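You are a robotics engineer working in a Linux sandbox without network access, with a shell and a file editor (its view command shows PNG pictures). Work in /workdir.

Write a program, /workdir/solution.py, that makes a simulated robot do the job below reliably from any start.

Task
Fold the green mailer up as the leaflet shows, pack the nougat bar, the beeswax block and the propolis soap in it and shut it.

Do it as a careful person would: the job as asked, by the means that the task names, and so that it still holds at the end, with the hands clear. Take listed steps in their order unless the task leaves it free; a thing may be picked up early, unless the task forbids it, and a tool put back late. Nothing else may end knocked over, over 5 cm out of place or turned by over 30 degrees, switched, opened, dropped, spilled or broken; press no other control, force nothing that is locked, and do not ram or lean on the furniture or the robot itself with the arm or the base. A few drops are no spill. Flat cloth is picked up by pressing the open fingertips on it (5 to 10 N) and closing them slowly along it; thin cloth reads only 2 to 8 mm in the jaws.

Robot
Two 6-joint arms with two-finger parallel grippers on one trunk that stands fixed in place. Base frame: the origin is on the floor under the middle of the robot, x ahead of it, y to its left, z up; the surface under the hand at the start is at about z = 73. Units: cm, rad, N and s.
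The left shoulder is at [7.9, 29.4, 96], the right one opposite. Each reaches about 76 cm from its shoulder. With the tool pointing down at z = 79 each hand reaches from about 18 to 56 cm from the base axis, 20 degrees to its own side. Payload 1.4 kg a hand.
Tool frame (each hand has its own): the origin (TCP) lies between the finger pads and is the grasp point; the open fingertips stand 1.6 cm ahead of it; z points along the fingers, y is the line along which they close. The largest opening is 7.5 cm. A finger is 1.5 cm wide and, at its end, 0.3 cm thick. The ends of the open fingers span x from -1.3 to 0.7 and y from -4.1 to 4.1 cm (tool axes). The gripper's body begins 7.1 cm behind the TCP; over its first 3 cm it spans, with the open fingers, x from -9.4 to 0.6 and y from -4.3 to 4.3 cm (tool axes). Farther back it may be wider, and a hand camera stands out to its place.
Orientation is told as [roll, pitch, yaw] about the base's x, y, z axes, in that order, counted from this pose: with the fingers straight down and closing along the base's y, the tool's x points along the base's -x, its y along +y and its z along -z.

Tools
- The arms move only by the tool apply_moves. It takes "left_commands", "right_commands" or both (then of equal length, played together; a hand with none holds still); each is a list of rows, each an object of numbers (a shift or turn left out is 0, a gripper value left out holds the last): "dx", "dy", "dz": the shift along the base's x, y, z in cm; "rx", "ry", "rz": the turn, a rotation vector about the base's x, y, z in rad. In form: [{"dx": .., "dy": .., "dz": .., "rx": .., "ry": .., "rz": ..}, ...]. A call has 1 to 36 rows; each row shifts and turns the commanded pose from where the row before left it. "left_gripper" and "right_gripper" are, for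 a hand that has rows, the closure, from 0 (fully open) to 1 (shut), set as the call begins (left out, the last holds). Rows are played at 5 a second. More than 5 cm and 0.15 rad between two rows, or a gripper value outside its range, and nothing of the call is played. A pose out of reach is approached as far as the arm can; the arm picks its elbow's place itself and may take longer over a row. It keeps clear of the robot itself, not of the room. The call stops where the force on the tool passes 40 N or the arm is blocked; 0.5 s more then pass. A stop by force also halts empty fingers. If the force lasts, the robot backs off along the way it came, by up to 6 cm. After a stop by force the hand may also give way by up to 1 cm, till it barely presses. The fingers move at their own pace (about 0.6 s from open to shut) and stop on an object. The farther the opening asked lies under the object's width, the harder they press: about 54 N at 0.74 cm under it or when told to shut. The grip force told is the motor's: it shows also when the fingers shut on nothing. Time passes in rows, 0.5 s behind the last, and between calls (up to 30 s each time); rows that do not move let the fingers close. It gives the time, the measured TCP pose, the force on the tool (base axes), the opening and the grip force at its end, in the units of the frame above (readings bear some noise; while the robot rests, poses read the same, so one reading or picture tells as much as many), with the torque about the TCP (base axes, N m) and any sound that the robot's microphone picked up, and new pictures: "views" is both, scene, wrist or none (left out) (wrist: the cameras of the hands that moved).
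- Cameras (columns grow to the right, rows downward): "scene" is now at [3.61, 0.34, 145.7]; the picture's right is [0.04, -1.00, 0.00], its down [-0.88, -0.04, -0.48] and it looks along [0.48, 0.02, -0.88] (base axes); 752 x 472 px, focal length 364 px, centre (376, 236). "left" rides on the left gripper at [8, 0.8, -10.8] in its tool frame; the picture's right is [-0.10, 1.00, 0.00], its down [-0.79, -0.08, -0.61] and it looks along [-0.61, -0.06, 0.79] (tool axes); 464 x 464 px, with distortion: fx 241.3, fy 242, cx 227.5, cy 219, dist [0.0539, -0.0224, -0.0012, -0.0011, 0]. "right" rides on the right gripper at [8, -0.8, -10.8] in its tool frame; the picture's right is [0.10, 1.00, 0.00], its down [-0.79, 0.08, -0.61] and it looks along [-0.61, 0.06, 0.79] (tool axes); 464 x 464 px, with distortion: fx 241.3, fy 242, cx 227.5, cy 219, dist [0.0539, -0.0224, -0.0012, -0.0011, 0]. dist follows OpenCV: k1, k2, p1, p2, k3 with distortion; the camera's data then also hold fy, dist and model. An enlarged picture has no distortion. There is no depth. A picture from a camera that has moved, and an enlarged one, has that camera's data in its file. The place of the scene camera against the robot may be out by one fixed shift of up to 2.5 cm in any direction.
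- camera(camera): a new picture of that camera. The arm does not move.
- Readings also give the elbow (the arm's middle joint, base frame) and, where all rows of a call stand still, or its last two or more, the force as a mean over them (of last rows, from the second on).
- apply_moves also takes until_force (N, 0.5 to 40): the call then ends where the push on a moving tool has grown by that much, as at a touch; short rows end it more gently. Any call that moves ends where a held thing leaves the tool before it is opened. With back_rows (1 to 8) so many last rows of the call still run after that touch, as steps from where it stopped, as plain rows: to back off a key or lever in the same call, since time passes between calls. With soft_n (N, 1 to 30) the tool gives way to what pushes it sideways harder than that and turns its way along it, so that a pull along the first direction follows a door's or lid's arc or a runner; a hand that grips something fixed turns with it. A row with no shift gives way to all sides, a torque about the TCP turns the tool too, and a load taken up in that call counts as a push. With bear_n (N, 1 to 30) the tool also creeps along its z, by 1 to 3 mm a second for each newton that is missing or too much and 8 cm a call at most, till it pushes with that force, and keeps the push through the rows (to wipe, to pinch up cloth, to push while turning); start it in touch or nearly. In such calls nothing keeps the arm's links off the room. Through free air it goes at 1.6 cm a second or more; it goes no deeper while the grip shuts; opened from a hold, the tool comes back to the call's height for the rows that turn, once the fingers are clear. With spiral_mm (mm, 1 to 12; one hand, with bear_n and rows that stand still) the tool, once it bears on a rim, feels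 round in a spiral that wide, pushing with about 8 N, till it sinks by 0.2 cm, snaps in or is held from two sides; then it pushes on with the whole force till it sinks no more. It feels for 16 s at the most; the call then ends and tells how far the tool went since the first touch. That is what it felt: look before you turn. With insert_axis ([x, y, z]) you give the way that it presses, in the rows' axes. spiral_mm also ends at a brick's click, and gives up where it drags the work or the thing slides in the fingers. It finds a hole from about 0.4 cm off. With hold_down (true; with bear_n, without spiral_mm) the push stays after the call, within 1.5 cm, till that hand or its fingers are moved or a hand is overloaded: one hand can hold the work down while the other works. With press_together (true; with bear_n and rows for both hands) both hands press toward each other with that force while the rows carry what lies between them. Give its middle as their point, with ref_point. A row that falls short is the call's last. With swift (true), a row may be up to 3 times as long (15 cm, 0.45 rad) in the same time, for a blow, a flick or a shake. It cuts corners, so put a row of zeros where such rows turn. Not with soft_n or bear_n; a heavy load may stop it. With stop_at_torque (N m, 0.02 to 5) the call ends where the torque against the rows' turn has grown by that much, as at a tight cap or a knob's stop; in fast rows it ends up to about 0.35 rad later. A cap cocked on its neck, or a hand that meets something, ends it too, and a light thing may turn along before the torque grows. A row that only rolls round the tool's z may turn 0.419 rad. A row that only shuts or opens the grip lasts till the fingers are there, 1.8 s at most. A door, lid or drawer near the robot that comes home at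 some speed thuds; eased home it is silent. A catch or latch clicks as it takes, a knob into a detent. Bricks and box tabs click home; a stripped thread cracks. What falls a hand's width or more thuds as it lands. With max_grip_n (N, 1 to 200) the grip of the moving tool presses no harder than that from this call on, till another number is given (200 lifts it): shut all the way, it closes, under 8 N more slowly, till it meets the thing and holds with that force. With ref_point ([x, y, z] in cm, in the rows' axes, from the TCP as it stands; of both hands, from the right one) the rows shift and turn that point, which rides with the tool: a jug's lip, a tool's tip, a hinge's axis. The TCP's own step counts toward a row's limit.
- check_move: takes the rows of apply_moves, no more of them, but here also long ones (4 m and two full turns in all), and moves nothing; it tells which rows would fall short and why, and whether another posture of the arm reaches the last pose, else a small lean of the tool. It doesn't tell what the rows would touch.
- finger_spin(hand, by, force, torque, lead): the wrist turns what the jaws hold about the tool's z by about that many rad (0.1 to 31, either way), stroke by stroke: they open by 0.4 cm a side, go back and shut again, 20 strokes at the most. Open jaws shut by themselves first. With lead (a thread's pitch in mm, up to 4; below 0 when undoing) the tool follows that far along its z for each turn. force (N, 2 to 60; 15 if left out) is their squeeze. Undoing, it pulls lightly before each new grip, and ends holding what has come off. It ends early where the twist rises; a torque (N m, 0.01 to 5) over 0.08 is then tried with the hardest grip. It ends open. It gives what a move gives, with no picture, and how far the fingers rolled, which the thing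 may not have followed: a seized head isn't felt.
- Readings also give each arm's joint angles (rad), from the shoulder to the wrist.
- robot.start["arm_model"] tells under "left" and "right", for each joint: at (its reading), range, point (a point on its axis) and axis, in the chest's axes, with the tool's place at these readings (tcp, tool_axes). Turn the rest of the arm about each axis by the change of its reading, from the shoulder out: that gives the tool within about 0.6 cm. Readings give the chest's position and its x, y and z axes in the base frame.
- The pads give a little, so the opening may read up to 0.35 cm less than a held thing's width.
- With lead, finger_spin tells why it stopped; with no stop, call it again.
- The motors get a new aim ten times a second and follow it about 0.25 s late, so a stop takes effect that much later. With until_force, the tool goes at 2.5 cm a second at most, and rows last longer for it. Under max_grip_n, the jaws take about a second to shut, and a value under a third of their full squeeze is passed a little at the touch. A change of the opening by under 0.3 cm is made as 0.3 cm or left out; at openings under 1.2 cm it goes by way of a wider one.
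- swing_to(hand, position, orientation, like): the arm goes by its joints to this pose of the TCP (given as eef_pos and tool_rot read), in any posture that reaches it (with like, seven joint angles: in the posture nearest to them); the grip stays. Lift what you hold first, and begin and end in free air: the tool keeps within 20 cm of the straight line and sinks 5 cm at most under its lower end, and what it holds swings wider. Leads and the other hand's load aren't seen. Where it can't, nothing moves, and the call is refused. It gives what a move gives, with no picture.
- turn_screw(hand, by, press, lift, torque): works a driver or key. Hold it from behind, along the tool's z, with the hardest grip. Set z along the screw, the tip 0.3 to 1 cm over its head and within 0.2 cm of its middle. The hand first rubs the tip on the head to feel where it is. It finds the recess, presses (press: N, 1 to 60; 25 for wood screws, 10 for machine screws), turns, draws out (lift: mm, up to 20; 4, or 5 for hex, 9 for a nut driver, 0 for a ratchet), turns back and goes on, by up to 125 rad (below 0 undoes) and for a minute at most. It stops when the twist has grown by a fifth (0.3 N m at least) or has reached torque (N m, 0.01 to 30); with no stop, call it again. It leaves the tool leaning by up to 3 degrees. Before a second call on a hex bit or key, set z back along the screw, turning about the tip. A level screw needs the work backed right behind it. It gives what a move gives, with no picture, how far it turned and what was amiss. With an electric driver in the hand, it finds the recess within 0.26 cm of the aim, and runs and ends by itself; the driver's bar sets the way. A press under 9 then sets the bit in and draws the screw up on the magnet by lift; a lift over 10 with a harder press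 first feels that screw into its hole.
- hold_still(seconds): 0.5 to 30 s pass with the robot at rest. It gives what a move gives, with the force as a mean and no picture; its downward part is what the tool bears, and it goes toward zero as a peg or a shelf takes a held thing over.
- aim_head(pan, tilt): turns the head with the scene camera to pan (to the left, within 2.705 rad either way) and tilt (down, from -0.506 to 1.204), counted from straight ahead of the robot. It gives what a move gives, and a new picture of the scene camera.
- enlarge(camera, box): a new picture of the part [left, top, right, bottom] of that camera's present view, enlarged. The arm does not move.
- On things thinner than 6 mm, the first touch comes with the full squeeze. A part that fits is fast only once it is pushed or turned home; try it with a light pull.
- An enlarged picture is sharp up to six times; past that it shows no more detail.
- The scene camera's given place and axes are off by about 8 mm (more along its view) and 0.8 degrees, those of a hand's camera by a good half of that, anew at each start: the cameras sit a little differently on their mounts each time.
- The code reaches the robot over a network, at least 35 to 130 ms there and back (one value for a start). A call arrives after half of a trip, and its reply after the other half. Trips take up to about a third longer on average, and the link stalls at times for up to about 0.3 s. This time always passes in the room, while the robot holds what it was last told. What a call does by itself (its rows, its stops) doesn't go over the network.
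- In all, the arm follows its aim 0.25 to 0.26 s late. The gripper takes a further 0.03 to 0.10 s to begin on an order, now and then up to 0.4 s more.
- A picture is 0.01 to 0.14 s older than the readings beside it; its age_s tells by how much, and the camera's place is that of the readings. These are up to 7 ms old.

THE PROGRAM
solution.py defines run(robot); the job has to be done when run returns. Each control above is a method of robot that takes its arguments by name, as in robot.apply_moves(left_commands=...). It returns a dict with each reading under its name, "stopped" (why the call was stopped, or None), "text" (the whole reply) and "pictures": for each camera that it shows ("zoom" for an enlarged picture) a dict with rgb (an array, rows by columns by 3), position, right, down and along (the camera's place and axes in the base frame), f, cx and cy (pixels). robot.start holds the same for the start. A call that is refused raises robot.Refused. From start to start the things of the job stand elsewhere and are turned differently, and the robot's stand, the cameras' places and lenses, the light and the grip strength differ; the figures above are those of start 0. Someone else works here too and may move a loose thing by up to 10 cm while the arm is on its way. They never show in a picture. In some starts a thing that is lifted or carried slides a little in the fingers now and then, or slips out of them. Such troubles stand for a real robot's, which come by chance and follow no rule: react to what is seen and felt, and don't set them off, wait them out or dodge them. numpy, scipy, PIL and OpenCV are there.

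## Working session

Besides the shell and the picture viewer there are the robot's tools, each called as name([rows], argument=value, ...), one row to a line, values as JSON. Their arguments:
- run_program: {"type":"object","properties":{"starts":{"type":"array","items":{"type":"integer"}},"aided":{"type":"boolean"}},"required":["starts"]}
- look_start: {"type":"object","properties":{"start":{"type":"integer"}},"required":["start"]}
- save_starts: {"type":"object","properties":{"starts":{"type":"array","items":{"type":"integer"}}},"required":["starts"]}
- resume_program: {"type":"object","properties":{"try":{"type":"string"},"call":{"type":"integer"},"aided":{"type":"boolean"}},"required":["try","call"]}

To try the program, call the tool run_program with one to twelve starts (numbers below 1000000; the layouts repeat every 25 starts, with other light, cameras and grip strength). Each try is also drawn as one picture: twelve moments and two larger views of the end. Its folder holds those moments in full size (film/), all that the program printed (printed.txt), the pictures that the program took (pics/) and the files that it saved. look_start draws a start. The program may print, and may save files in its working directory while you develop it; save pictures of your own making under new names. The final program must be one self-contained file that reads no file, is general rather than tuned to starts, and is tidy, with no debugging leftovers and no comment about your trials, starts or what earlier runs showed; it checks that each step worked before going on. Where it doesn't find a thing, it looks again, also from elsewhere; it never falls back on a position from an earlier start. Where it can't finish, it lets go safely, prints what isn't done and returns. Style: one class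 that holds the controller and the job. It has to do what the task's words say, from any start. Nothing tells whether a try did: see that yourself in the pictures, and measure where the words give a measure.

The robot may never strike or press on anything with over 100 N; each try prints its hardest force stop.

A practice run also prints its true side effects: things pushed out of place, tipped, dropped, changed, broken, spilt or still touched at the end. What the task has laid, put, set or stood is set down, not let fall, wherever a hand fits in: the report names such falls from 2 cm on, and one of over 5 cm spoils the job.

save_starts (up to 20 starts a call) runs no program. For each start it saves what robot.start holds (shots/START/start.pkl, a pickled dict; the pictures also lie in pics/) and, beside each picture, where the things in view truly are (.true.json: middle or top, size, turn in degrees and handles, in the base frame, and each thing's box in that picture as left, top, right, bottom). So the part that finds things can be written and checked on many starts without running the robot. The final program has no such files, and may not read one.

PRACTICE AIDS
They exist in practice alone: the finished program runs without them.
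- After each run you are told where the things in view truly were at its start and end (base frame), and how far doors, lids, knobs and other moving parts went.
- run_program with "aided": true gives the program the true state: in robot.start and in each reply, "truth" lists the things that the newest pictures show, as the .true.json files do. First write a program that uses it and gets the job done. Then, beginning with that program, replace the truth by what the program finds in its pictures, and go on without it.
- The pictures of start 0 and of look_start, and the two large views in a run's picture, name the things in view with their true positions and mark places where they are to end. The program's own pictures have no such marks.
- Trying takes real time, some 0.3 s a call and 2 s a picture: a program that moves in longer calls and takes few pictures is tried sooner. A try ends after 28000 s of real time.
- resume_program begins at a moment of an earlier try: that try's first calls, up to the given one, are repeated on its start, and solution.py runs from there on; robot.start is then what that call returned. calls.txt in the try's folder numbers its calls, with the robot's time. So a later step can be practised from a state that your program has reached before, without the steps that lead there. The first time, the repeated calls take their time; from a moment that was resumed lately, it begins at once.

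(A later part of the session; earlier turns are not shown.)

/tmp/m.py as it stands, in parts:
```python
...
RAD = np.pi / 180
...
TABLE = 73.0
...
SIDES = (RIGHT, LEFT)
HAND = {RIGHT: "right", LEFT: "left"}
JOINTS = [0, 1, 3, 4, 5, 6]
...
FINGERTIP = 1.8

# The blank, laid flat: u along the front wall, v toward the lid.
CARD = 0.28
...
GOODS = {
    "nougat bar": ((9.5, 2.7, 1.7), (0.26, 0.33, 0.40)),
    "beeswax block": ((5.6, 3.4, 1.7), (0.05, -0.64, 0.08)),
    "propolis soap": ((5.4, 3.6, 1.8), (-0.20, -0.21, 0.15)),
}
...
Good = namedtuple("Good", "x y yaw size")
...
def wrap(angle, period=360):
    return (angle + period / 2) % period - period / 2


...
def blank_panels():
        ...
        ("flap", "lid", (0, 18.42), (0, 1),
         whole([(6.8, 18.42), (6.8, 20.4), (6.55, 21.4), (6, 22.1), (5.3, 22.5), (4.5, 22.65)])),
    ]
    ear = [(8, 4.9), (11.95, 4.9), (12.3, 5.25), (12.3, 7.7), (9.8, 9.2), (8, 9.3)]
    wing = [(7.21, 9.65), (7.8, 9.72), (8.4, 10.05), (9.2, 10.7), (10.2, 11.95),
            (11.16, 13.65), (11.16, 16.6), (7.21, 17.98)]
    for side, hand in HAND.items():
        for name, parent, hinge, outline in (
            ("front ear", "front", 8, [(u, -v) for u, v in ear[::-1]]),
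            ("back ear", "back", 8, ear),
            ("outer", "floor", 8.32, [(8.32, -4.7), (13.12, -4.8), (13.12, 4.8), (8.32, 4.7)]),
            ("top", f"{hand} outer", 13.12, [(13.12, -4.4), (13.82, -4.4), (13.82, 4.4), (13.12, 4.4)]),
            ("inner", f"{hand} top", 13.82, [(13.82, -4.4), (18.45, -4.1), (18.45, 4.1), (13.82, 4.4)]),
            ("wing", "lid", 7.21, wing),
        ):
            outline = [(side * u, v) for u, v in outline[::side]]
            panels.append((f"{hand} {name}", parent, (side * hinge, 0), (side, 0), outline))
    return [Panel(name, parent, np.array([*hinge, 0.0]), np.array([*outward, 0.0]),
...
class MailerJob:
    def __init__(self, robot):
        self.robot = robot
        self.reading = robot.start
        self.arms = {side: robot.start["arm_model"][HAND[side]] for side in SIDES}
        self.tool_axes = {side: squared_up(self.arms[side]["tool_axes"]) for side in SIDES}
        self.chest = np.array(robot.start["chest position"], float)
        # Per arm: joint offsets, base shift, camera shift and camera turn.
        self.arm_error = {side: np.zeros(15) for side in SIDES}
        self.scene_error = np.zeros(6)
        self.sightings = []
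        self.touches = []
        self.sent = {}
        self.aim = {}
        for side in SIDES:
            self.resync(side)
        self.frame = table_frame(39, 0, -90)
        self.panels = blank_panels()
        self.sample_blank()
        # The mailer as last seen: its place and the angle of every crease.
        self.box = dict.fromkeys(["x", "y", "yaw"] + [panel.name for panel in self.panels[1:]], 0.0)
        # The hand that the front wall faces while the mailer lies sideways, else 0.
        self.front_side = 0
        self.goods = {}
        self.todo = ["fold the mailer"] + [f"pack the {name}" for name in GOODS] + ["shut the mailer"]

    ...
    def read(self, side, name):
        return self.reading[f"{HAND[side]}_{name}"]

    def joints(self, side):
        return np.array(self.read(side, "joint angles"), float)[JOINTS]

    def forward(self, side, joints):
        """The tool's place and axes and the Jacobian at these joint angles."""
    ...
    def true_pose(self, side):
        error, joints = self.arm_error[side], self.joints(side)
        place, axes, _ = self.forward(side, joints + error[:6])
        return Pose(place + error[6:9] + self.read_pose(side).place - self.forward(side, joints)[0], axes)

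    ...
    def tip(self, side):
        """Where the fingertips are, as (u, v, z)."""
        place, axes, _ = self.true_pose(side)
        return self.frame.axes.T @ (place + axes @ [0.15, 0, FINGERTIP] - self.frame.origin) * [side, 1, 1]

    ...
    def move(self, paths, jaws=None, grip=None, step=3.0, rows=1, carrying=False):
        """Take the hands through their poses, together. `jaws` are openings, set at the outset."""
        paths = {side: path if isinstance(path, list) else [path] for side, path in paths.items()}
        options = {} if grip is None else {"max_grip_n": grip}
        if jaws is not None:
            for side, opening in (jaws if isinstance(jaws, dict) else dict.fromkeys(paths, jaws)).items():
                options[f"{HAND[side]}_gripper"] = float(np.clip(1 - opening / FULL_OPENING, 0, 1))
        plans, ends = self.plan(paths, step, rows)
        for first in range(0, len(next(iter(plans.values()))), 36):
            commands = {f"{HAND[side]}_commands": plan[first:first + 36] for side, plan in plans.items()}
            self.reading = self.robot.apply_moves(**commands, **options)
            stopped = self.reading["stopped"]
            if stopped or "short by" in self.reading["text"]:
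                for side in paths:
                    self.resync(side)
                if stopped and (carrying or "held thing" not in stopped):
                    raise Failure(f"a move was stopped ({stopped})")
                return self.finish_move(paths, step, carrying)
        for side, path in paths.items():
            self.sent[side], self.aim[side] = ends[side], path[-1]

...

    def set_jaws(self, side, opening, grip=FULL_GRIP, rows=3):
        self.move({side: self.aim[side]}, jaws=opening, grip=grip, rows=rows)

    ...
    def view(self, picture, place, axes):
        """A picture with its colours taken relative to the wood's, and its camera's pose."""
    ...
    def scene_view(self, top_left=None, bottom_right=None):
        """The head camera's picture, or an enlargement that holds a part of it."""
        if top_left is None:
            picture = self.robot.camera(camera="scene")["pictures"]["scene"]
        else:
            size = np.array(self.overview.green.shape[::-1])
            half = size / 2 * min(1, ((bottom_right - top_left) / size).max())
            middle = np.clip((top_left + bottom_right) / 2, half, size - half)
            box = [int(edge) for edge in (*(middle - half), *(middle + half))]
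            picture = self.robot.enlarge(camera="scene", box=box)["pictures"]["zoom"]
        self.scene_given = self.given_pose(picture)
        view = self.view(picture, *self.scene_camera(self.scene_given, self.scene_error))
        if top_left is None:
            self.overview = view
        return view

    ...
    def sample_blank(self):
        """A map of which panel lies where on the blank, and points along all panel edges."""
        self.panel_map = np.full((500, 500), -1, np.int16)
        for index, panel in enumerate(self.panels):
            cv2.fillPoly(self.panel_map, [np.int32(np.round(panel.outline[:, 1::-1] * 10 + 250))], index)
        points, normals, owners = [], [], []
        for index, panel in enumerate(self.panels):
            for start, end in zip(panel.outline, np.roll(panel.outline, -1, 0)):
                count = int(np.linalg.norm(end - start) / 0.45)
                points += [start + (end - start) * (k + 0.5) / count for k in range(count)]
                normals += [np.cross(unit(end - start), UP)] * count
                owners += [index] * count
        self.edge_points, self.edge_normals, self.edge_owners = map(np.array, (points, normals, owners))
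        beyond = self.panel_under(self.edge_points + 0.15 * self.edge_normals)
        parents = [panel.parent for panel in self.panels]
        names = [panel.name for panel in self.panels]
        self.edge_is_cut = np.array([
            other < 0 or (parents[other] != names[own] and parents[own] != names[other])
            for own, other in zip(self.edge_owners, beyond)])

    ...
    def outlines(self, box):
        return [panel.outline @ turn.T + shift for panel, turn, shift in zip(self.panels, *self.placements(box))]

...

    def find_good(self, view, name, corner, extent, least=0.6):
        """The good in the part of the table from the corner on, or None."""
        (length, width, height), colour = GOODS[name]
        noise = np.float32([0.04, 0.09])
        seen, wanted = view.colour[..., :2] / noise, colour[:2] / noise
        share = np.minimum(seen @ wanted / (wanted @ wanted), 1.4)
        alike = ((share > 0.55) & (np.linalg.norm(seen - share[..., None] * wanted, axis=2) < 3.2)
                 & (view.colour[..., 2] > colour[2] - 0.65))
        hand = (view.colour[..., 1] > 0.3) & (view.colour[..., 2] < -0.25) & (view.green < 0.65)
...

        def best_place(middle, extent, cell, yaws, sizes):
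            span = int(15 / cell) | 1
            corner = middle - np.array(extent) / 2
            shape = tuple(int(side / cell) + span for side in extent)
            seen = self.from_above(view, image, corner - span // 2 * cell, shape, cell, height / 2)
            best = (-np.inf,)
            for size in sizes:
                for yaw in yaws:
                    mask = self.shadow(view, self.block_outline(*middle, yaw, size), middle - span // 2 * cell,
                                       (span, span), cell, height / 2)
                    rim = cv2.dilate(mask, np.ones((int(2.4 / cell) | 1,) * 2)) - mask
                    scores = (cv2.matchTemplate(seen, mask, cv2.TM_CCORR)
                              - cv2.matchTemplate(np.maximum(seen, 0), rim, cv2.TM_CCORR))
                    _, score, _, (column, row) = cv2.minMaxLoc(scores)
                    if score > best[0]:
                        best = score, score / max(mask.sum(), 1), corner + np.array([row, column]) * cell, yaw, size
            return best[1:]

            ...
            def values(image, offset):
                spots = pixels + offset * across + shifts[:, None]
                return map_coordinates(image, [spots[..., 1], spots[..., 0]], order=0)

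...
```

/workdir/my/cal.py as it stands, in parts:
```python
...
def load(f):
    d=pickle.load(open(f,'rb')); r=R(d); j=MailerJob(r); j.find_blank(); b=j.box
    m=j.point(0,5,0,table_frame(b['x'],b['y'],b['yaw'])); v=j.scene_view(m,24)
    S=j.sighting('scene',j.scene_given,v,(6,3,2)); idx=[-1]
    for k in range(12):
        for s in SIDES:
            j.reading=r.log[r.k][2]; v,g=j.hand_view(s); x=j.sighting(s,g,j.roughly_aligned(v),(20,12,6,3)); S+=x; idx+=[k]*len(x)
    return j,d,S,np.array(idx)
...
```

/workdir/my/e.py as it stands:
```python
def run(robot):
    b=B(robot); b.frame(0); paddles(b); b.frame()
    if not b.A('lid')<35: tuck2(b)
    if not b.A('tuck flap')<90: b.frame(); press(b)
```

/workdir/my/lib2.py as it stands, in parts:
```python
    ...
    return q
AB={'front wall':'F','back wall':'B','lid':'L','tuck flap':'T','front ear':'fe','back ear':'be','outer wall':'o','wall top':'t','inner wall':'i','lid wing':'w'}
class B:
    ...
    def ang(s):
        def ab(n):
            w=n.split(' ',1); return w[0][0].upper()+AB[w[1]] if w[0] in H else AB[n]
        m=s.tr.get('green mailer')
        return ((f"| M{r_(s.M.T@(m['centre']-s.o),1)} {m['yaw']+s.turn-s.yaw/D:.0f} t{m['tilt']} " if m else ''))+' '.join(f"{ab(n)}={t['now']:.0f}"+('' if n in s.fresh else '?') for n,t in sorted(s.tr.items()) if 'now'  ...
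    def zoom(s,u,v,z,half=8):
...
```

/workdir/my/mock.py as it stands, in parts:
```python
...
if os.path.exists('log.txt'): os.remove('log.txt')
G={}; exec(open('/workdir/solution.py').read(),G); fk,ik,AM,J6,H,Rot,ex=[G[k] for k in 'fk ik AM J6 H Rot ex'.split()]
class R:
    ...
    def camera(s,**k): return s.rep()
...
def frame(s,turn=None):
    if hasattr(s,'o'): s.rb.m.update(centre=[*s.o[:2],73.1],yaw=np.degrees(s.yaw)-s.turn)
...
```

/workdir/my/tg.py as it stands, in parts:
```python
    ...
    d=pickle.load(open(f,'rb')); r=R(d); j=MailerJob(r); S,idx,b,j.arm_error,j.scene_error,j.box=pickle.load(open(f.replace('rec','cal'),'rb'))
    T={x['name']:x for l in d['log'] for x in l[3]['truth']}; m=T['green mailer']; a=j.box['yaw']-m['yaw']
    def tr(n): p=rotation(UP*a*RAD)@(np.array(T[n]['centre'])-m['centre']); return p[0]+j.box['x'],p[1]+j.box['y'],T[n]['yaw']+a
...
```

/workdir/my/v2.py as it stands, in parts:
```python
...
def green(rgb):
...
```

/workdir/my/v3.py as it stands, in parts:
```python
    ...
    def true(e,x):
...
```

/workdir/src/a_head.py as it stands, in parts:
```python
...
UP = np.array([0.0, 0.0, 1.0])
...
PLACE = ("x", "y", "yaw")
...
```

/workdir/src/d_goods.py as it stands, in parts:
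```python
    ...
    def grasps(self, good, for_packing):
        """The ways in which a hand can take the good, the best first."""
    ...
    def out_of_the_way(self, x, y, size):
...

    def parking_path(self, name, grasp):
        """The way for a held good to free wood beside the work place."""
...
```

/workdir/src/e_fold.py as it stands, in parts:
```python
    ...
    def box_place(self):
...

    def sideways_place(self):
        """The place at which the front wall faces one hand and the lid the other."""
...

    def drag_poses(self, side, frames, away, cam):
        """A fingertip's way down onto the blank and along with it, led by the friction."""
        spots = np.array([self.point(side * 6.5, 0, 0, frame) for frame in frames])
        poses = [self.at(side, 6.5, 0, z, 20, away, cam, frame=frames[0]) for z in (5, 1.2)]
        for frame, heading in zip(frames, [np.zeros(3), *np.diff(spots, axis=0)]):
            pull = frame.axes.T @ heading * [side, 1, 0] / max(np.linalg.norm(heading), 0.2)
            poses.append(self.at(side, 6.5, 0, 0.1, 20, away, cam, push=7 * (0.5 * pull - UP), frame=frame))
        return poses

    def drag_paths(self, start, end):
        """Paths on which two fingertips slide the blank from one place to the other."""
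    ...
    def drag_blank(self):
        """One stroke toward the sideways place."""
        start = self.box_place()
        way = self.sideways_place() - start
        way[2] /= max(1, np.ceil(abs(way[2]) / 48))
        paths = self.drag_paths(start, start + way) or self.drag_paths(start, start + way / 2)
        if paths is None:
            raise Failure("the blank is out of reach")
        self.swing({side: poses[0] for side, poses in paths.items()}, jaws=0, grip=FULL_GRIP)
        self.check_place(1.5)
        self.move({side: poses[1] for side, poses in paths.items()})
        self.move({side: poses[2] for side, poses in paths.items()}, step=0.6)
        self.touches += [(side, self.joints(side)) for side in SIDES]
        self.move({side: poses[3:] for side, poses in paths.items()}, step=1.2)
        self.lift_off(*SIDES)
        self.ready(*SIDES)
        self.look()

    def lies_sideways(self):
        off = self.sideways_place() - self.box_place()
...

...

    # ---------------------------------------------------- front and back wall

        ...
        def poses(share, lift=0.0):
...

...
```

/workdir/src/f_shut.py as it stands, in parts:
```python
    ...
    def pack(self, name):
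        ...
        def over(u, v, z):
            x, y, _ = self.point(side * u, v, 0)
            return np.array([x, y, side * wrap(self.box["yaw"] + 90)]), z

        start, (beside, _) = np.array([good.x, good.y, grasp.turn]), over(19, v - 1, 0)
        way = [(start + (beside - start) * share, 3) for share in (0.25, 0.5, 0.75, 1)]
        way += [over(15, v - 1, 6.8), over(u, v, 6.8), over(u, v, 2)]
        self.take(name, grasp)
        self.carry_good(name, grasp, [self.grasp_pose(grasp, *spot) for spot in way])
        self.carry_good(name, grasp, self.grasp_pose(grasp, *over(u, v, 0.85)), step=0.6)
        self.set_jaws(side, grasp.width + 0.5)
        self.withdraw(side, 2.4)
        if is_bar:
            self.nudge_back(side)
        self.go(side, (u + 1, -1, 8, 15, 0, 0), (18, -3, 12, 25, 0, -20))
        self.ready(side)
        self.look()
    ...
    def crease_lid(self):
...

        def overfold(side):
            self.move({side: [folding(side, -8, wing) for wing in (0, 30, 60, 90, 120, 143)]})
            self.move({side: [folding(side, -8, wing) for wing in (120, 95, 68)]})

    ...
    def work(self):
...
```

```bash
cd /workdir && cat > src/y_run.py <<'E'


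def run(robot):
    MailerJob(robot).work()
E
cat > src/x_dev.py <<'E'


import sys,pickle,base64,zlib,time,traceback
def P_(*a):
    with open('log.txt','a') as f: print(' '.join(map(str,a)).replace(', ',','),file=f)
def r_(a,n=1): return np.round(np.asarray(a,float),n).tolist()
TN={'front':'front wall','back':'back wall','lid':'lid','flap':'tuck flap'}; AB={'front':'F','back':'B','lid':'L','flap':'T'}
for h_ in ('left','right'):
    for a_,b_,c_ in (('front ear','front ear','fe'),('back ear','back ear','be'),('outer','outer wall','o'),('top','wall top','t'),('inner','inner wall','i'),('wing','lid wing','w')):
        TN[f'{h_} {a_}']=f'{h_} {b_}'; AB[f'{h_} {a_}']=h_[0].upper()+c_
class Rec:
    def __init__(s,rb,n): s.rb=rb; s.n=n; s.tr={}; s.fresh=set(); s.Refused=rb.Refused; s.start=rb.start; s.note(rb.start); s.t=0
    def note(s,r):
        if r.get('truth'):
            s.fresh={t['name'].replace('green mailer ','') for t in r['truth']}
            for t in r['truth']: s.tr[t['name'].replace('green mailer ','')]=t
        s.t=r.get('t',getattr(s,'t',0))
    def __getattr__(s,n):
        def f(**k):
            s.n+=1; r=getattr(s.rb,n)(**k); s.note(r)
            if r.get('heard'): P_('  heard',r['heard'],who())
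            if n=='apply_moves' and (r['stopped'] or 'short by' in r['text']): P_('  STOP',s.n,who(),r['stopped'],[v for k,v in r.items() if 'short by' in str(v)+k and k!='text'])
            return r
        return f
def who():
    f=sys._getframe(1)
    while f and (f.f_code.co_name in ('f','move','go','swing','set_jaws','finish_move','look','check_place','<lambda>','ready','find_good','best_place','both','jaws_at','overfold','carry_good') ): f=f.f_back
    return f'{f.f_code.co_name}:{f.f_lineno}'
class Dev(MailerJob):
    def truth(s,ranges=()):
        tr=s.robot.tr; m=tr.get('green mailer')
        if not m: return ' '.join(f"{AB[k]}={s.box[k]:.0f}" for k in ranges)
        o=f"d{r_([s.box['x']-m['centre'][0],s.box['y']-m['centre'][1],wrap(s.box['yaw']-m['yaw'])])}"+(f" t{m['tilt']}" if m['tilt'] else '')
        for k,n in TN.items():
            if n in s.robot.fresh:
                v=tr[n]['now']
                if k in ranges: o+=f" {AB[k]}={s.box[k]:.0f}/{v:.0f}"
                elif abs(v-s.box[k])>7: o+=f" {AB[k]}({s.box[k]:.0f}/{v:.0f})"
        return o
    def track(s,view,box,ranges):
        t=time.process_time(); b,f=super().track(view,box,ranges); s.fit=f; s.cpu=time.process_time()-t
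        if SAVE: np.savez_compressed(f'view{s.robot.n}.npz',green=view.green.astype(np.float16),meta=np.array([dict(place=view.place,axes=view.axes,lens=view.lens,box=box,ranges=ranges,res=b,tr=s.robot.tr,fresh=s.robot.fresh)]))
        return b,f
    def look(s,ranges=None,**e):
        super().look(ranges,**e); P_(f' L{s.robot.n}',who(),r_(s.box_place()),f'{s.fit:.2f}',s.truth(ranges or ()))
    def find_good(s,view,name,*a,**k):
        g=super().find_good(view,name,*a,**k); t=s.robot.tr.get(name)
        P_(f' G{s.robot.n}',who(),name[:3],g and r_(g[:3]),'EDGE' if g and g.size[1]<2 else '',t and (f"d{r_([g.x-t['centre'][0],g.y-t['centre'][1],wrap(g.yaw-t['yaw'],180)])}" if g else t['centre']),t and t['tilt'] or '')
        return g
    def move(s,paths,*a,**k):
        super().move(paths,*a,**k); w=who()
        for side in paths:
            q=s.joints(side); lim=np.array(s.arms[side]['range'])[JOINTS]; m=np.minimum(q-lim[:,0],lim[:,1]-q)/RAD
            if m.min()<1: P_('  limit',w,HAND[side],m.argmin(),r_(m.min()))
        if w.split(':')[0] in TRACE:
            if TRUTH: s.robot.camera(camera='scene')
            P_(f'  {s.robot.n}',w,*(f"{HAND[d][0]}{r_(s.tip(d))} e{r_(s.frame.axes.T@(s.true_pose(d).place-s.aim[d].place)*[d,1,1])} F{np.round(s.frame.axes.T@s.read(d,'contact_force')*[d,1,1]).astype(int).tolist()} w{s.read(d,'width'):.1f}" for d in paths),
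               *((f"{AB[k]}={s.robot.tr[TN[k]]['now']:.0f}" for k in TRUTH if TN[k] in s.robot.fresh)))
    def solve_errors(s):
        t=time.process_time(); super().solve_errors(); P_(' cal',len(s.sightings[-1][1]),f'{time.process_time()-t:.1f}s',*(r_(s.arm_error[d][:6]/RAD) for d in SIDES),'touch',[r_((lambda p,a,_:(p+s.arm_error[d][6:9]+a@[.15,0,FINGERTIP])[2]-TABLE)(*s.forward(d,q+s.arm_error[d][:6])),2) for d,q in s.touches])
    def let_go(s):
        P_(' LET GO',s.robot.n,repr(sys.exc_info()[1]))
        if HALT: s.robot.enlarge(camera='scene',box=[230,150,520,340]); P_(s.truth()); raise SystemExit_()
        super().let_go()
    def stages(s):
        def wrapped(f):
            def g():
                P_(f'== {f.__name__} call {s.robot.n} t {s.robot.t}')
                pickle.dump((s.robot.n,{k:v for k,v in s.__dict__.items() if k not in ('robot','reading','overview','panels','panel_map') and not k.startswith('edge_')}|{'overview':s.overview._replace(colour=None,green=np.zeros(s.overview.green.shape,np.uint8)) if hasattr(s,'overview') else None}),open(f'state_{f.__name__}.pkl','wb'))
                if f.__name__==STOP: raise SystemExit_()
                f()
            return g
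        L=super().stages(); names=[f.__name__ for f in L]
        return [wrapped(f) for f in L[names.index(FROM) if FROM else 0:]]
class SystemExit_(Exception): pass
def run(robot):
    if STATE:
        import io
        class U(pickle.Unpickler):
            def find_class(s,m,n): return globals()[n] if n in ('Pose','Frame','Good','View','Grasp') else super().find_class(m,n)
        n,st=U(io.BytesIO(zlib.decompress(base64.b64decode(STATE)))).load()
        robot.start.update(st['reading0']); j=Dev(Rec(robot,n)); j.__dict__.update(st)
    else: j=Dev(Rec(robot,0))
    j.arms0={k:robot.start[k] for k in ('arm_model','chest position')}
    class RD(dict): pass
    try: j.work()
    except SystemExit_: pass
    except Exception: P_(traceback.format_exc()[-900:])
    P_('END',j.robot.n,j.robot.t,j.todo)
    if j.robot.tr: j.robot.camera(camera='scene'); P_(' '.join(f"{AB[k]}={j.robot.tr[n]['now']:.0f}" for k,n in TN.items() if n in j.robot.fresh))
def _red(o): return (_mk,(type(o).__name__,tuple(o)))
E
python - <<'E'
p='/workdir/src/x_dev.py'; s=open(p).read()
# plain-data snapshots (no class pickling)
s=s.replace("""pickle.dump((s.robot.n,{k:v for k,v in s.__dict__.items() if k not in ('robot','reading','overview','panels','panel_map') and not k.startswith('edge_')}|{'overview':s.overview._replace(colour=None,green=np.zeros(s.overview.green.shape,np.uint8)) if hasattr(s,'overview') else None}),open(f'state_{f.__name__}.pkl','wb'))""",
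"""st={k:v for k,v in s.__dict__.items() if k not in ('robot','overview','panels','panel_map') and not k.startswith('edge_')}
                st['reading']={k:v for k,v in s.reading.items() if k not in ('pictures','truth')}
                if hasattr(s,'overview'): st['overview']=s.overview._replace(colour=None,green=np.zeros(s.overview.green.shape,np.uint8))
                open(f'state_{f.__name__}_{s.robot.n}.txt','w').write(base64.b64encode(zlib.compress(pickle.dumps((s.robot.n,plain(st))))).decode())""")
s=s[:s.index("class SystemExit_")]+'''class SystemExit_(Exception): pass
def plain(o):
    if hasattr(o,'_fields'): return ('@',type(o).__name__,[plain(x) for x in o])
    if isinstance(o,dict): return {k:plain(v) for k,v in o.items()}
    if isinstance(o,(list,tuple)): return type(o)(plain(x) for x in o)
    return o
def rich(o):
    if isinstance(o,tuple) and len(o)==3 and isinstance(o[0],str) and o[0]=='@': return globals()[o[1]](*map(rich,o[2]))
    if isinstance(o,dict): return {k:rich(v) for k,v in o.items()}
    if isinstance(o,(list,tuple)): return type(o)(rich(x) for x in o)
    return o
def run(robot):
    if STATE:
        n,st=pickle.loads(zlib.decompress(base64.b64decode(STATE))); st=rich(st); rec=Rec(robot,n)
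        rec.start={**st['reading'],**st['arms0']}; j=Dev(rec); j.__dict__.update(st)
    else: j=Dev(Rec(robot,0)); j.arms0={k:robot.start[k] for k in ('arm_model','chest position')}
    try: j.work()
    except SystemExit_: pass
    except Exception: P_(traceback.format_exc()[-900:])
    P_('END',j.robot.n,j.robot.t,len(j.todo))
    if j.robot.tr: j.robot.camera(camera='scene'); P_(' '.join(f"{AB[k]}={j.robot.tr[n]['now']:.0f}" for k,n in TN.items() if n in j.robot.fresh))
'''
open(p,'w').write(s)
E
cat > my/build.py <<'E'
"""build.py [final] [from=RUN:stage] [stop=stage] [trace=a,b] [truth=front,back] [halt=1] [save=1]"""
import sys,glob,py_compile
o=dict(a.split('=') if '=' in a else (a,'1') for a in sys.argv[1:])
src=''.join(open(f).read() for f in sorted(glob.glob('/workdir/src/[a-h]_*.py')))
open('/tmp/m.py','w').write(src)
if 'final' in o: src+=open('/workdir/src/y_run.py').read()
else:
    state=fr=None
    if 'from' in o:
        run,fr=o['from'].split(':'); f=glob.glob(f'/workdir/runs/{run}*/state_{fr}_*.txt')[0]; state=open(f).read(); print('resume',f.split('/')[3],'call',f.split('_')[-1][:-4])
    L=lambda k:[x.replace('_',' ') if k=='truth' else x for x in o.get(k,'').split(',') if x]
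    src+=f"\n\nFROM={fr!r}; STOP={o.get('stop')!r}; TRACE={L('trace')!r}; TRUTH={L('truth')!r}; HALT={'halt' in o}; SAVE={'save' in o}\n"+open('/workdir/src/x_dev.py').read()+f"STATE={state!r}\n"
open('/workdir/solution.py','w').write(src); py_compile.compile('/workdir/solution.py',doraise=True)
E
python my/build.py halt save && python -m pyflakes /tmp/m.py 2>/dev/null | head
cat > my/plan_test.py <<'E'
import sys,pickle,json,glob,time,numpy as np
sys.path.insert(0,'/tmp'); from m import *
class R: pass
for i in map(int,sys.argv[1:] or range(25)):
    r=R(); r.start=pickle.load(open(f'shots/{i}/start.pkl','rb')); j=MailerJob(r); j.reachable=lambda p:True
    t=json.load(open(glob.glob(f'shots/{i}/pics/*scene.true.json')[0])); L=[v for v in t.values() if isinstance(v,list)][0]; d={x['name']:x for x in L}
    m=d['green mailer']; j.box.update(x=m['centre'][0],y=m['centre'][1],yaw=m['yaw'])
    j.table_edge=np.vstack(j.outlines(j.box))[:,0].min(); j.home=np.clip(j.table_edge+7.5,38.5,41.5)
    for n in GOODS: j.goods[n]=Good(*d[n]['centre'][:2],d[n]['yaw'],GOODS[n][0])
    o=f'{i:2d} h{j.home:.1f}'; t0=time.time()
    for n in sorted(GOODS,key=lambda n:-abs(j.goods[n].y)):
        g=j.goods[n]
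        if j.out_of_the_way(g.x,g.y,g.size) and any(j.grasps(g,True)): o+=f' {n[:3]}:ok'; continue
        gr=next(j.grasps(g,False),None)
        if gr is None: o+=f' {n[:3]}:NOGRASP'; continue
        try: p,pk=j.parking_path(n,gr); j.goods[n]=pk; o+=f" {n[:3]}:{HAND[gr.side][0]}{gr.turn:.0f},{gr.pitch},{gr.roll}{'L' if gr.width>5 else ''}>{pk.x},{pk.y}"+('' if any(j.grasps(pk,True)) else 'NOPACK')
        except Failure as e: o+=f' {n[:3]}:NOPARK{gr}'
    k=0
    while not j.lies_sideways() and k<6:
        s=j.box_place(); w=j.sideways_place()-s; w[2]/=max(1,np.ceil(abs(w[2])/48)); k+=1
        if j.drag_paths(s,s+w): o+=' D'
        elif j.drag_paths(s,s+w/2): o+=' d'; w/=2
        else: o+=' NODRAG'; break
        j.box.update(zip(PLACE,s+w))
    print(o,f'{time.time()-t0:.1f}s')
E
python my/plan_test.py
```

```text
 0 h38.5 pro:r14,15,0>40,-37 bee:l-43,15,0>40,37 nou:l-83,15,0>28,37 D D 0.1s
 1 h38.5 nou:ok bee:l11,15,0>40,37 pro:r11,15,0>40,-37 D 0.1s
 2 h38.5 pro:r-131,15,0>40,-37 nou:l-140,15,0>40,37 bee:l-38,15,0>40,49 D 0.1s
 3 h38.5 bee:l-142,15,0>40,37 pro:r-147,15,0>40,-37 nou:l-29,15,0>40,49 D D 0.1s
 4 h38.5 pro:r-15,15,0>40,-37 nou:l-75,15,0>40,37 bee:l-8,15,0>40,49 D D 0.1s
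 5 h38.5 nou:l-20,15,0>40,46 bee:l-107,15,0>31,37 pro:r-90,15,0>40,-37 D 0.1s
 6 h38.5 pro:r18,15,0>40,-37 nou:l-10,15,0>40,37 bee:l-62,15,0>28,37 D D 0.1s
 7 h40.4 nou:ok bee:l-56,15,0>40,46 pro:r-72,15,0>40,-37 D D 0.1s
 8 h38.5 pro:ok nou:l-16,15,0>40,37 bee:l-43,15,0>40,49 D 0.1s
 9 h38.5 bee:ok nou:l-82,15,0>37,37 pro:r-45,15,0>40,-37 D D 0.1s
10 h38.5 nou:l-132,15,0>40,37 bee:l-68,15,0>40,49 pro:r-110,15,0>40,-37 D D 0.1s
11 h38.5 nou:ok bee:l-128,15,0>43,37 pro:r-107,15,0>40,-37 D D 0.1s
12 h38.5 bee:l3,15,0>40,37 pro:r-134,15,0>40,-37 nou:l-63,15,0>40,49 D D 0.1s
13 h38.5 nou:ok bee:l-40,15,0>40,37 pro:r-81,15,0>40,-37 D 0.1s
14 h38.5 bee:ok pro:r12,15,0>40,-37 nou:l-92,15,0>40,37 D 0.1s
15 h38.5 nou:l-90,15,0>40,37 bee:l-81,15,0>40,49 pro:r-72,15,0>40,-37 D 0.1s
16 h38.5 nou:ok bee:l-1,15,0>46,37 pro:r-148,15,0>40,-37 D D 0.1s
17 h38.5 pro:ok nou:l-105,15,0>40,37 bee:l-136,15,0>28,37 D 0.1s
18 h38.5 pro:r-152,15,0>40,-37 bee:l-114,15,0>40,37 nou:l-103,25,0>40,49 D 0.1s
19 h39.8 pro:ok bee:l6,15,0>40,37 nou:l-134,15,0>40,49 D 0.1s
20 h38.5 pro:r-144,15,0>40,-37 nou:l-89,15,0>40,37 bee:l-53,15,0>28,37 D D 0.1s
21 h39.3 pro:ok nou:l-22,15,0>40,37 bee:l-158,15,0>40,49 D D 0.1s
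22 h38.5 bee:l-16,15,0>40,37 nou:l-62,15,0>40,49 pro:r-100,15,0>40,-37 D 0.1s
23 h38.5 bee:ok nou:l-136,15,0>31,37 pro:r-66,15,0>40,-37 D 0.1s
24 h38.5 pro:r-9,15,0>40,-37 nou:l-150,15,0>40,37 bee:l23,15,0>28,37 D D 0.1s
```

run_program(starts=[40], aided=true)

```text
start 40: the program ran to its end; ended at 174 s after 138 calls; force stops 0; side effects: none; picture: runs/081_start40/film.png
truly, at the start (base frame, cm): green mailer middle [45.6, -4.2, 73.1], turned -12.0 degrees; nougat bar middle [41.9, 25.3, 73.8], turned 0.0 degrees; green mailer inside top [45.6, -3.8, 73.3], turned -12.0 degrees; beeswax block middle [56.5, 21.8, 73.8], turned 171.0 degrees; propolis soap middle [33.4, -20.3, 73.9], turned -162.0 degrees; green mailer left front ear middle [34.4, -8.9, 73.1], turned to -0.0 degrees (shut 90.0, open 0.0); green mailer left inner wall middle [29.7, -0.9, 73.1], turned to 0.0 degrees (shut 90.0, open 0.0); green mailer left wall top middle [32.3, -1.5, 73.1], turned to -0.0 degrees (shut 90.0, open 0.0); green mailer left outer wall middle [35.0, -2.0, 73.1], turned to -0.0 degrees (shut 90.0, open 0.0); green mailer left back ear middle [37.2, 4.6, 73.1], turned to 0.0 degrees (shut 90.0, open 0.0); green mailer front wall middle [44.1, -11.0, 73.1], turned to 0.0 degrees (shut 90.0, open 0.0); green mailer back wall middle [47.0, 2.8, 73.1], turned to -0.0 degrees (shut 90.0, open 0.0); green mailer left lid wing middle [39.7, 11.4, 73.1], turned to 0.0 degrees (shut 90.0, open 0.0); green mailer right front ear middle [53.9, -12.9, 73.1], turned to -0.0 degrees (shut 90.0, open 0.0); green mailer lid middle [48.4, 9.5, 73.1], turned to -0.0 degrees (shut 90.0, open 0.0); green mailer right outer wall middle [56.1, -6.3, 73.1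], turned to -0.0 degrees (shut 90.0, open 0.0)
truly, at the end (base frame, cm): green mailer middle [39.3, 0.3, 73.2], turned -1.0 degrees; nougat bar middle [39.2, 37.4, 73.8], turned -15.0 degrees; green mailer inside top [39.3, 0.7, 73.3], turned -1.0 degrees; beeswax block middle [39.2, 49.3, 73.8], turned 165.0 degrees; propolis soap middle [39.5, -36.2, 73.9], turned -164.0 degrees; green mailer tuck flap middle [39.7, 20.7, 73.2], turned to -0.0 degrees (shut 90.0, open 0.0); green mailer lid middle [39.6, 14.2, 73.2], turned to 0.0 degrees (shut 90.0, open 0.0); green mailer left lid wing middle [30.7, 14.5, 73.2], turned to 0.1 degrees (shut 90.0, open 0.0); green mailer right lid wing middle [48.4, 14.1, 73.2], turned to 0.1 degrees (shut 90.0, open 0.0); green mailer front wall middle [39.2, -6.7, 73.2], turned to 0.0 degrees (shut 90.0, open 0.0); green mailer back wall middle [39.4, 7.4, 73.1], turned to -0.0 degrees (shut 90.0, open 0.0); green mailer left front ear middle [29.2, -6.4, 73.2], turned to 0.0 degrees (shut 90.0, open 0.0); green mailer left back ear middle [29.5, 7.4, 73.2], turned to 0.1 degrees (shut 90.0, open 0.0); green mailer right front ear middle [49.1, -6.8, 73.2], turned to 0.0 degrees (shut 90.0, open 0.0); green mailer right back ear middle [49.4, 7.0, 73.2], turned to 0.1 degrees (shut 90.0, open 0.0); green mailer left outer wall middle [28.6, 0.5, 73.2], turned to 0.0 degrees (shut 90.0, open 0.0)
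truly, parts that move: green mailer left front ear turns from 90 (shut) to 0 (open) degrees: -0 at the start, -0 to -0 on the way, 0 at the end; green mailer left inner wall turns from 90 (shut) to 0 (open) degrees: 0 at the start, 0 to 0 on the way, -0 at the end; green mailer left wall top turns from 90 (shut) to 0 (open) degrees: -0 at the start, -0 to -0 on the way, -0 at the end; green mailer left outer wall turns from 90 (shut) to 0 (open) degrees: -0 at the start, -0 to -0 on the way, 0 at the end; green mailer left back ear turns from 90 (shut) to 0 (open) degrees: 0 at the start, 0 to 0.1 on the way, 0.1 at the end; green mailer front wall turns from 90 (shut) to 0 (open) degrees: 0 at the start, 0 to 0.1 on the way, 0 at the end; green mailer back wall turns from 90 (shut) to 0 (open) degrees: -0 at the start, -0 to -0 on the way, -0 at the end; green mailer left lid wing turns from 90 (shut) to 0 (open) degrees: 0 at the start, 0 to 0.1 on the way, 0.1 at the end
stopped: a step did not work after several tries; not done: fold the mailer, pack the nougat bar, pack the beeswax block, pack the propolis soap, shut the mailer
```

```bash
cd /workdir && cut -c1-200 runs/081_start40/log.txt; tail -2 runs/081_start40/calls.txt
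```

```text
== survey call 0 t 0
 L4 calibrate:775 [46.3,-4.3,-11.6] 0.97 d[0.7,-0.1,0.4]
 L25 calibrate:787 [46.4,-4.3,-11.6] 0.97 d[0.8,-0.1,0.4]
 cal 13 0.7s [-0.8,-0.1,-0.7,1.7,-0.2,-3.3] [-0.3,-0.6,0.1,-4.3,-2.2,2.1] touch []
== clear_table call 25 t 26.0
 G26 locate_good:802 nou [43.0,25.0,0.0]  d[1.1,-0.3,0.0] 
 G27 locate_good:802 bee [57.6,21.3,-10.0]  d[1.1,-0.5,-1.0] 
 G28 locate_good:802 pro [34.1,-21.0,16.0]  d[0.7,-0.6,-2.0] 
 G31 approach:854 nou [42.7,24.9,0.0]  d[0.8,-0.4,0.0] 
 G43 approach:854 bee [57.7,21.1,172.0]  d[1.2,-0.7,1.0] 
 G55 approach:854 pro [34.0,-20.8,17.0]  d[0.6,-0.5,-1.0] 
== lay_sideways call 64 t 79.4
 L67 drag_blank:1000 [46.3,-4.7,-12.1] 0.99 d[0.7,-0.5,-0.1]
 L73 drag_blank:1007 [40.9,-0.6,-1.6] 0.99 d[0.8,-0.6,-0.6]
 L76 drag_blank:1000 [40.9,-0.6,-1.6] 0.99 d[0.8,-0.6,-0.6]
 L82 drag_blank:1007 [40.3,-0.4,-1.3] 0.99 d[0.7,-0.6,-0.3]
 L85 drag_blank:1000 [40.3,-0.4,-1.3] 0.99 d[0.7,-0.6,-0.3]
 L91 drag_blank:1007 [40.3,-0.3,-1.3] 0.99 d[0.8,-0.5,-0.3]
 L94 drag_blank:1000 [40.3,-0.3,-1.3] 0.99 d[0.8,-0.5,-0.3]
 L100 drag_blank:1007 [40.2,-0.3,-1.3] 0.99 d[0.7,-0.5,-0.3]
 L103 drag_blank:1000 [40.3,-0.3,-1.3] 0.99 d[0.8,-0.5,-0.3]
 L109 drag_blank:1007 [40.2,-0.3,-1.3] 0.99 d[0.8,-0.6,-0.3]
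 L112 drag_blank:1000 [40.2,-0.3,-1.3] 0.99 d[0.8,-0.6,-0.3]
 L118 drag_blank:1007 [40.1,-0.3,-1.4] 0.99 d[0.7,-0.6,-0.4]
 L121 drag_blank:1000 [40.1,-0.3,-1.4] 0.99 d[0.7,-0.6,-0.4]
 L127 drag_blank:1007 [40.1,-0.3,-1.4] 0.99 d[0.7,-0.6,-0.4]
 L130 drag_blank:1000 [40.1,-0.3,-1.4] 0.99 d[0.7,-0.6,-0.4]
 L136 drag_blank:1007 [40.0,-0.2,-1.5] 0.99 d[0.7,-0.5,-0.5]
 LET GO 136 Failure('a step did not work after several tries')
d[0.7,-0.5,-0.5]
END 137 173.7 5
F=0 B=-0 L=0 T=-0 Lfe=0 Lbe=0 Lo=0 Lw=0 Rfe=0 Rbe=0 Rw=0
137 174.0 s enlarge
138 174.1 s camera
```

```bash
cd /workdir && python - <<'E'
p='/workdir/src/e_fold.py'; s=open(p).read()
s=s.replace('''        self.move({side: poses[3:] for side, poses in paths.items()}, step=1.2)
''','''        self.move({side: poses[3:] for side, poses in paths.items()}, step=1.2)
        for _ in range(2):
            lags = {side: (poses[-1].place - self.true_pose(side).place) * [1, 1, 0] for side, poses in paths.items()}
            self.move({side: self.aim[side]._replace(place=self.aim[side].place + lag) for side, lag in lags.items()},
                      step=0.8)
''').replace("7 * (0.5 * pull - UP)","7 * (0.8 * pull - UP)")
open(p,'w').write(s)
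E
python my/build.py halt save from=081:lay_sideways trace=drag_blank,lift_front_edge,fold_front_wall
```

```text
resume 081_start40 call 64
```

resume_program(try="081_start40", call=64, aided=true)

```text
start 40: the program ran to its end; ended at 290 s after 158 calls; force stops 0; side effects: none; picture: runs/082_start40/film.png
truly, at the start (base frame, cm): green mailer middle [45.6, -4.2, 73.1], turned -12.0 degrees; nougat bar middle [41.9, 25.3, 73.8], turned 0.0 degrees; green mailer inside top [45.6, -3.8, 73.3], turned -12.0 degrees; beeswax block middle [56.5, 21.8, 73.8], turned 171.0 degrees; propolis soap middle [33.4, -20.3, 73.9], turned -162.0 degrees; green mailer left front ear middle [34.4, -8.9, 73.1], turned to -0.0 degrees (shut 90.0, open 0.0); green mailer left inner wall middle [29.7, -0.9, 73.1], turned to 0.0 degrees (shut 90.0, open 0.0); green mailer left wall top middle [32.3, -1.5, 73.1], turned to -0.0 degrees (shut 90.0, open 0.0); green mailer left outer wall middle [35.0, -2.0, 73.1], turned to -0.0 degrees (shut 90.0, open 0.0); green mailer left back ear middle [37.2, 4.6, 73.1], turned to 0.0 degrees (shut 90.0, open 0.0); green mailer front wall middle [44.1, -11.0, 73.1], turned to 0.0 degrees (shut 90.0, open 0.0); green mailer back wall middle [47.0, 2.8, 73.1], turned to -0.0 degrees (shut 90.0, open 0.0); green mailer left lid wing middle [39.7, 11.4, 73.1], turned to 0.0 degrees (shut 90.0, open 0.0); green mailer right front ear middle [53.9, -12.9, 73.1], turned to -0.0 degrees (shut 90.0, open 0.0); green mailer lid middle [48.4, 9.5, 73.1], turned to -0.0 degrees (shut 90.0, open 0.0); green mailer right outer wall middle [56.1, -6.3, 73.1], turned to -0.0 degrees (shut 90.0, open 0.0)
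truly, at the end (base frame, cm): green mailer middle [38.3, 0.3, 73.2], turned -1.0 degrees; nougat bar middle [39.2, 37.4, 73.8], turned -15.0 degrees; green mailer inside top [38.3, 0.7, 73.3], turned -1.0 degrees; beeswax block middle [39.2, 49.3, 73.8], turned 165.0 degrees; propolis soap middle [39.5, -36.2, 73.9], turned -164.0 degrees; green mailer tuck flap middle [38.6, 20.7, 73.2], turned to -0.0 degrees (shut 90.0, open 0.0); green mailer lid middle [38.5, 14.2, 73.2], turned to 0.0 degrees (shut 90.0, open 0.0); green mailer left lid wing middle [29.7, 14.4, 73.2], turned to 0.1 degrees (shut 90.0, open 0.0); green mailer right lid wing middle [47.4, 14.1, 73.2], turned to 0.1 degrees (shut 90.0, open 0.0); green mailer back wall middle [38.4, 7.3, 73.2], turned to 0.0 degrees (shut 90.0, open 0.0); green mailer front wall middle [38.2, -6.8, 73.2], turned to 0.0 degrees (shut 90.0, open 0.0); green mailer left back ear middle [28.5, 7.3, 73.2], turned to 0.1 degrees (shut 90.0, open 0.0); green mailer left front ear middle [28.3, -6.5, 73.2], turned to 0.0 degrees (shut 90.0, open 0.0); green mailer right front ear middle [48.2, -6.8, 73.2], turned to 0.0 degrees (shut 90.0, open 0.0); green mailer right back ear middle [48.4, 7.0, 73.2], turned to 0.1 degrees (shut 90.0, open 0.0); green mailer left outer wall middle [27.6, 0.4, 73.2], turned to 0.0 degrees (shut 90.0, open 0.0)
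truly, parts that move: green mailer left front ear turns from 90 (shut) to 0 (open) degrees: -0 at the start, -0 to -0 on the way, 0 at the end; green mailer left inner wall turns from 90 (shut) to 0 (open) degrees: 0 at the start, 0 to 0 on the way, -0 at the end; green mailer left wall top turns from 90 (shut) to 0 (open) degrees: -0 at the start, -0 to -0 on the way, -0 at the end; green mailer left outer wall turns from 90 (shut) to 0 (open) degrees: -0 at the start, -0 to -0 on the way, 0 at the end; green mailer left back ear turns from 90 (shut) to 0 (open) degrees: 0 at the start, 0 to 0.1 on the way, 0.1 at the end; green mailer front wall turns from 90 (shut) to 0 (open) degrees: 0 at the start, -0.1 to 0.4 on the way, 0 at the end; green mailer back wall turns from 90 (shut) to 0 (open) degrees: -0 at the start, -0 to -0 on the way, 0 at the end; green mailer left lid wing turns from 90 (shut) to 0 (open) degrees: 0 at the start, 0 to 0.1 on the way, 0.1 at the end
stopped: a step did not work after several tries; not done: fold the mailer, pack the nougat bar, pack the beeswax block, pack the propolis soap, shut the mailer
```

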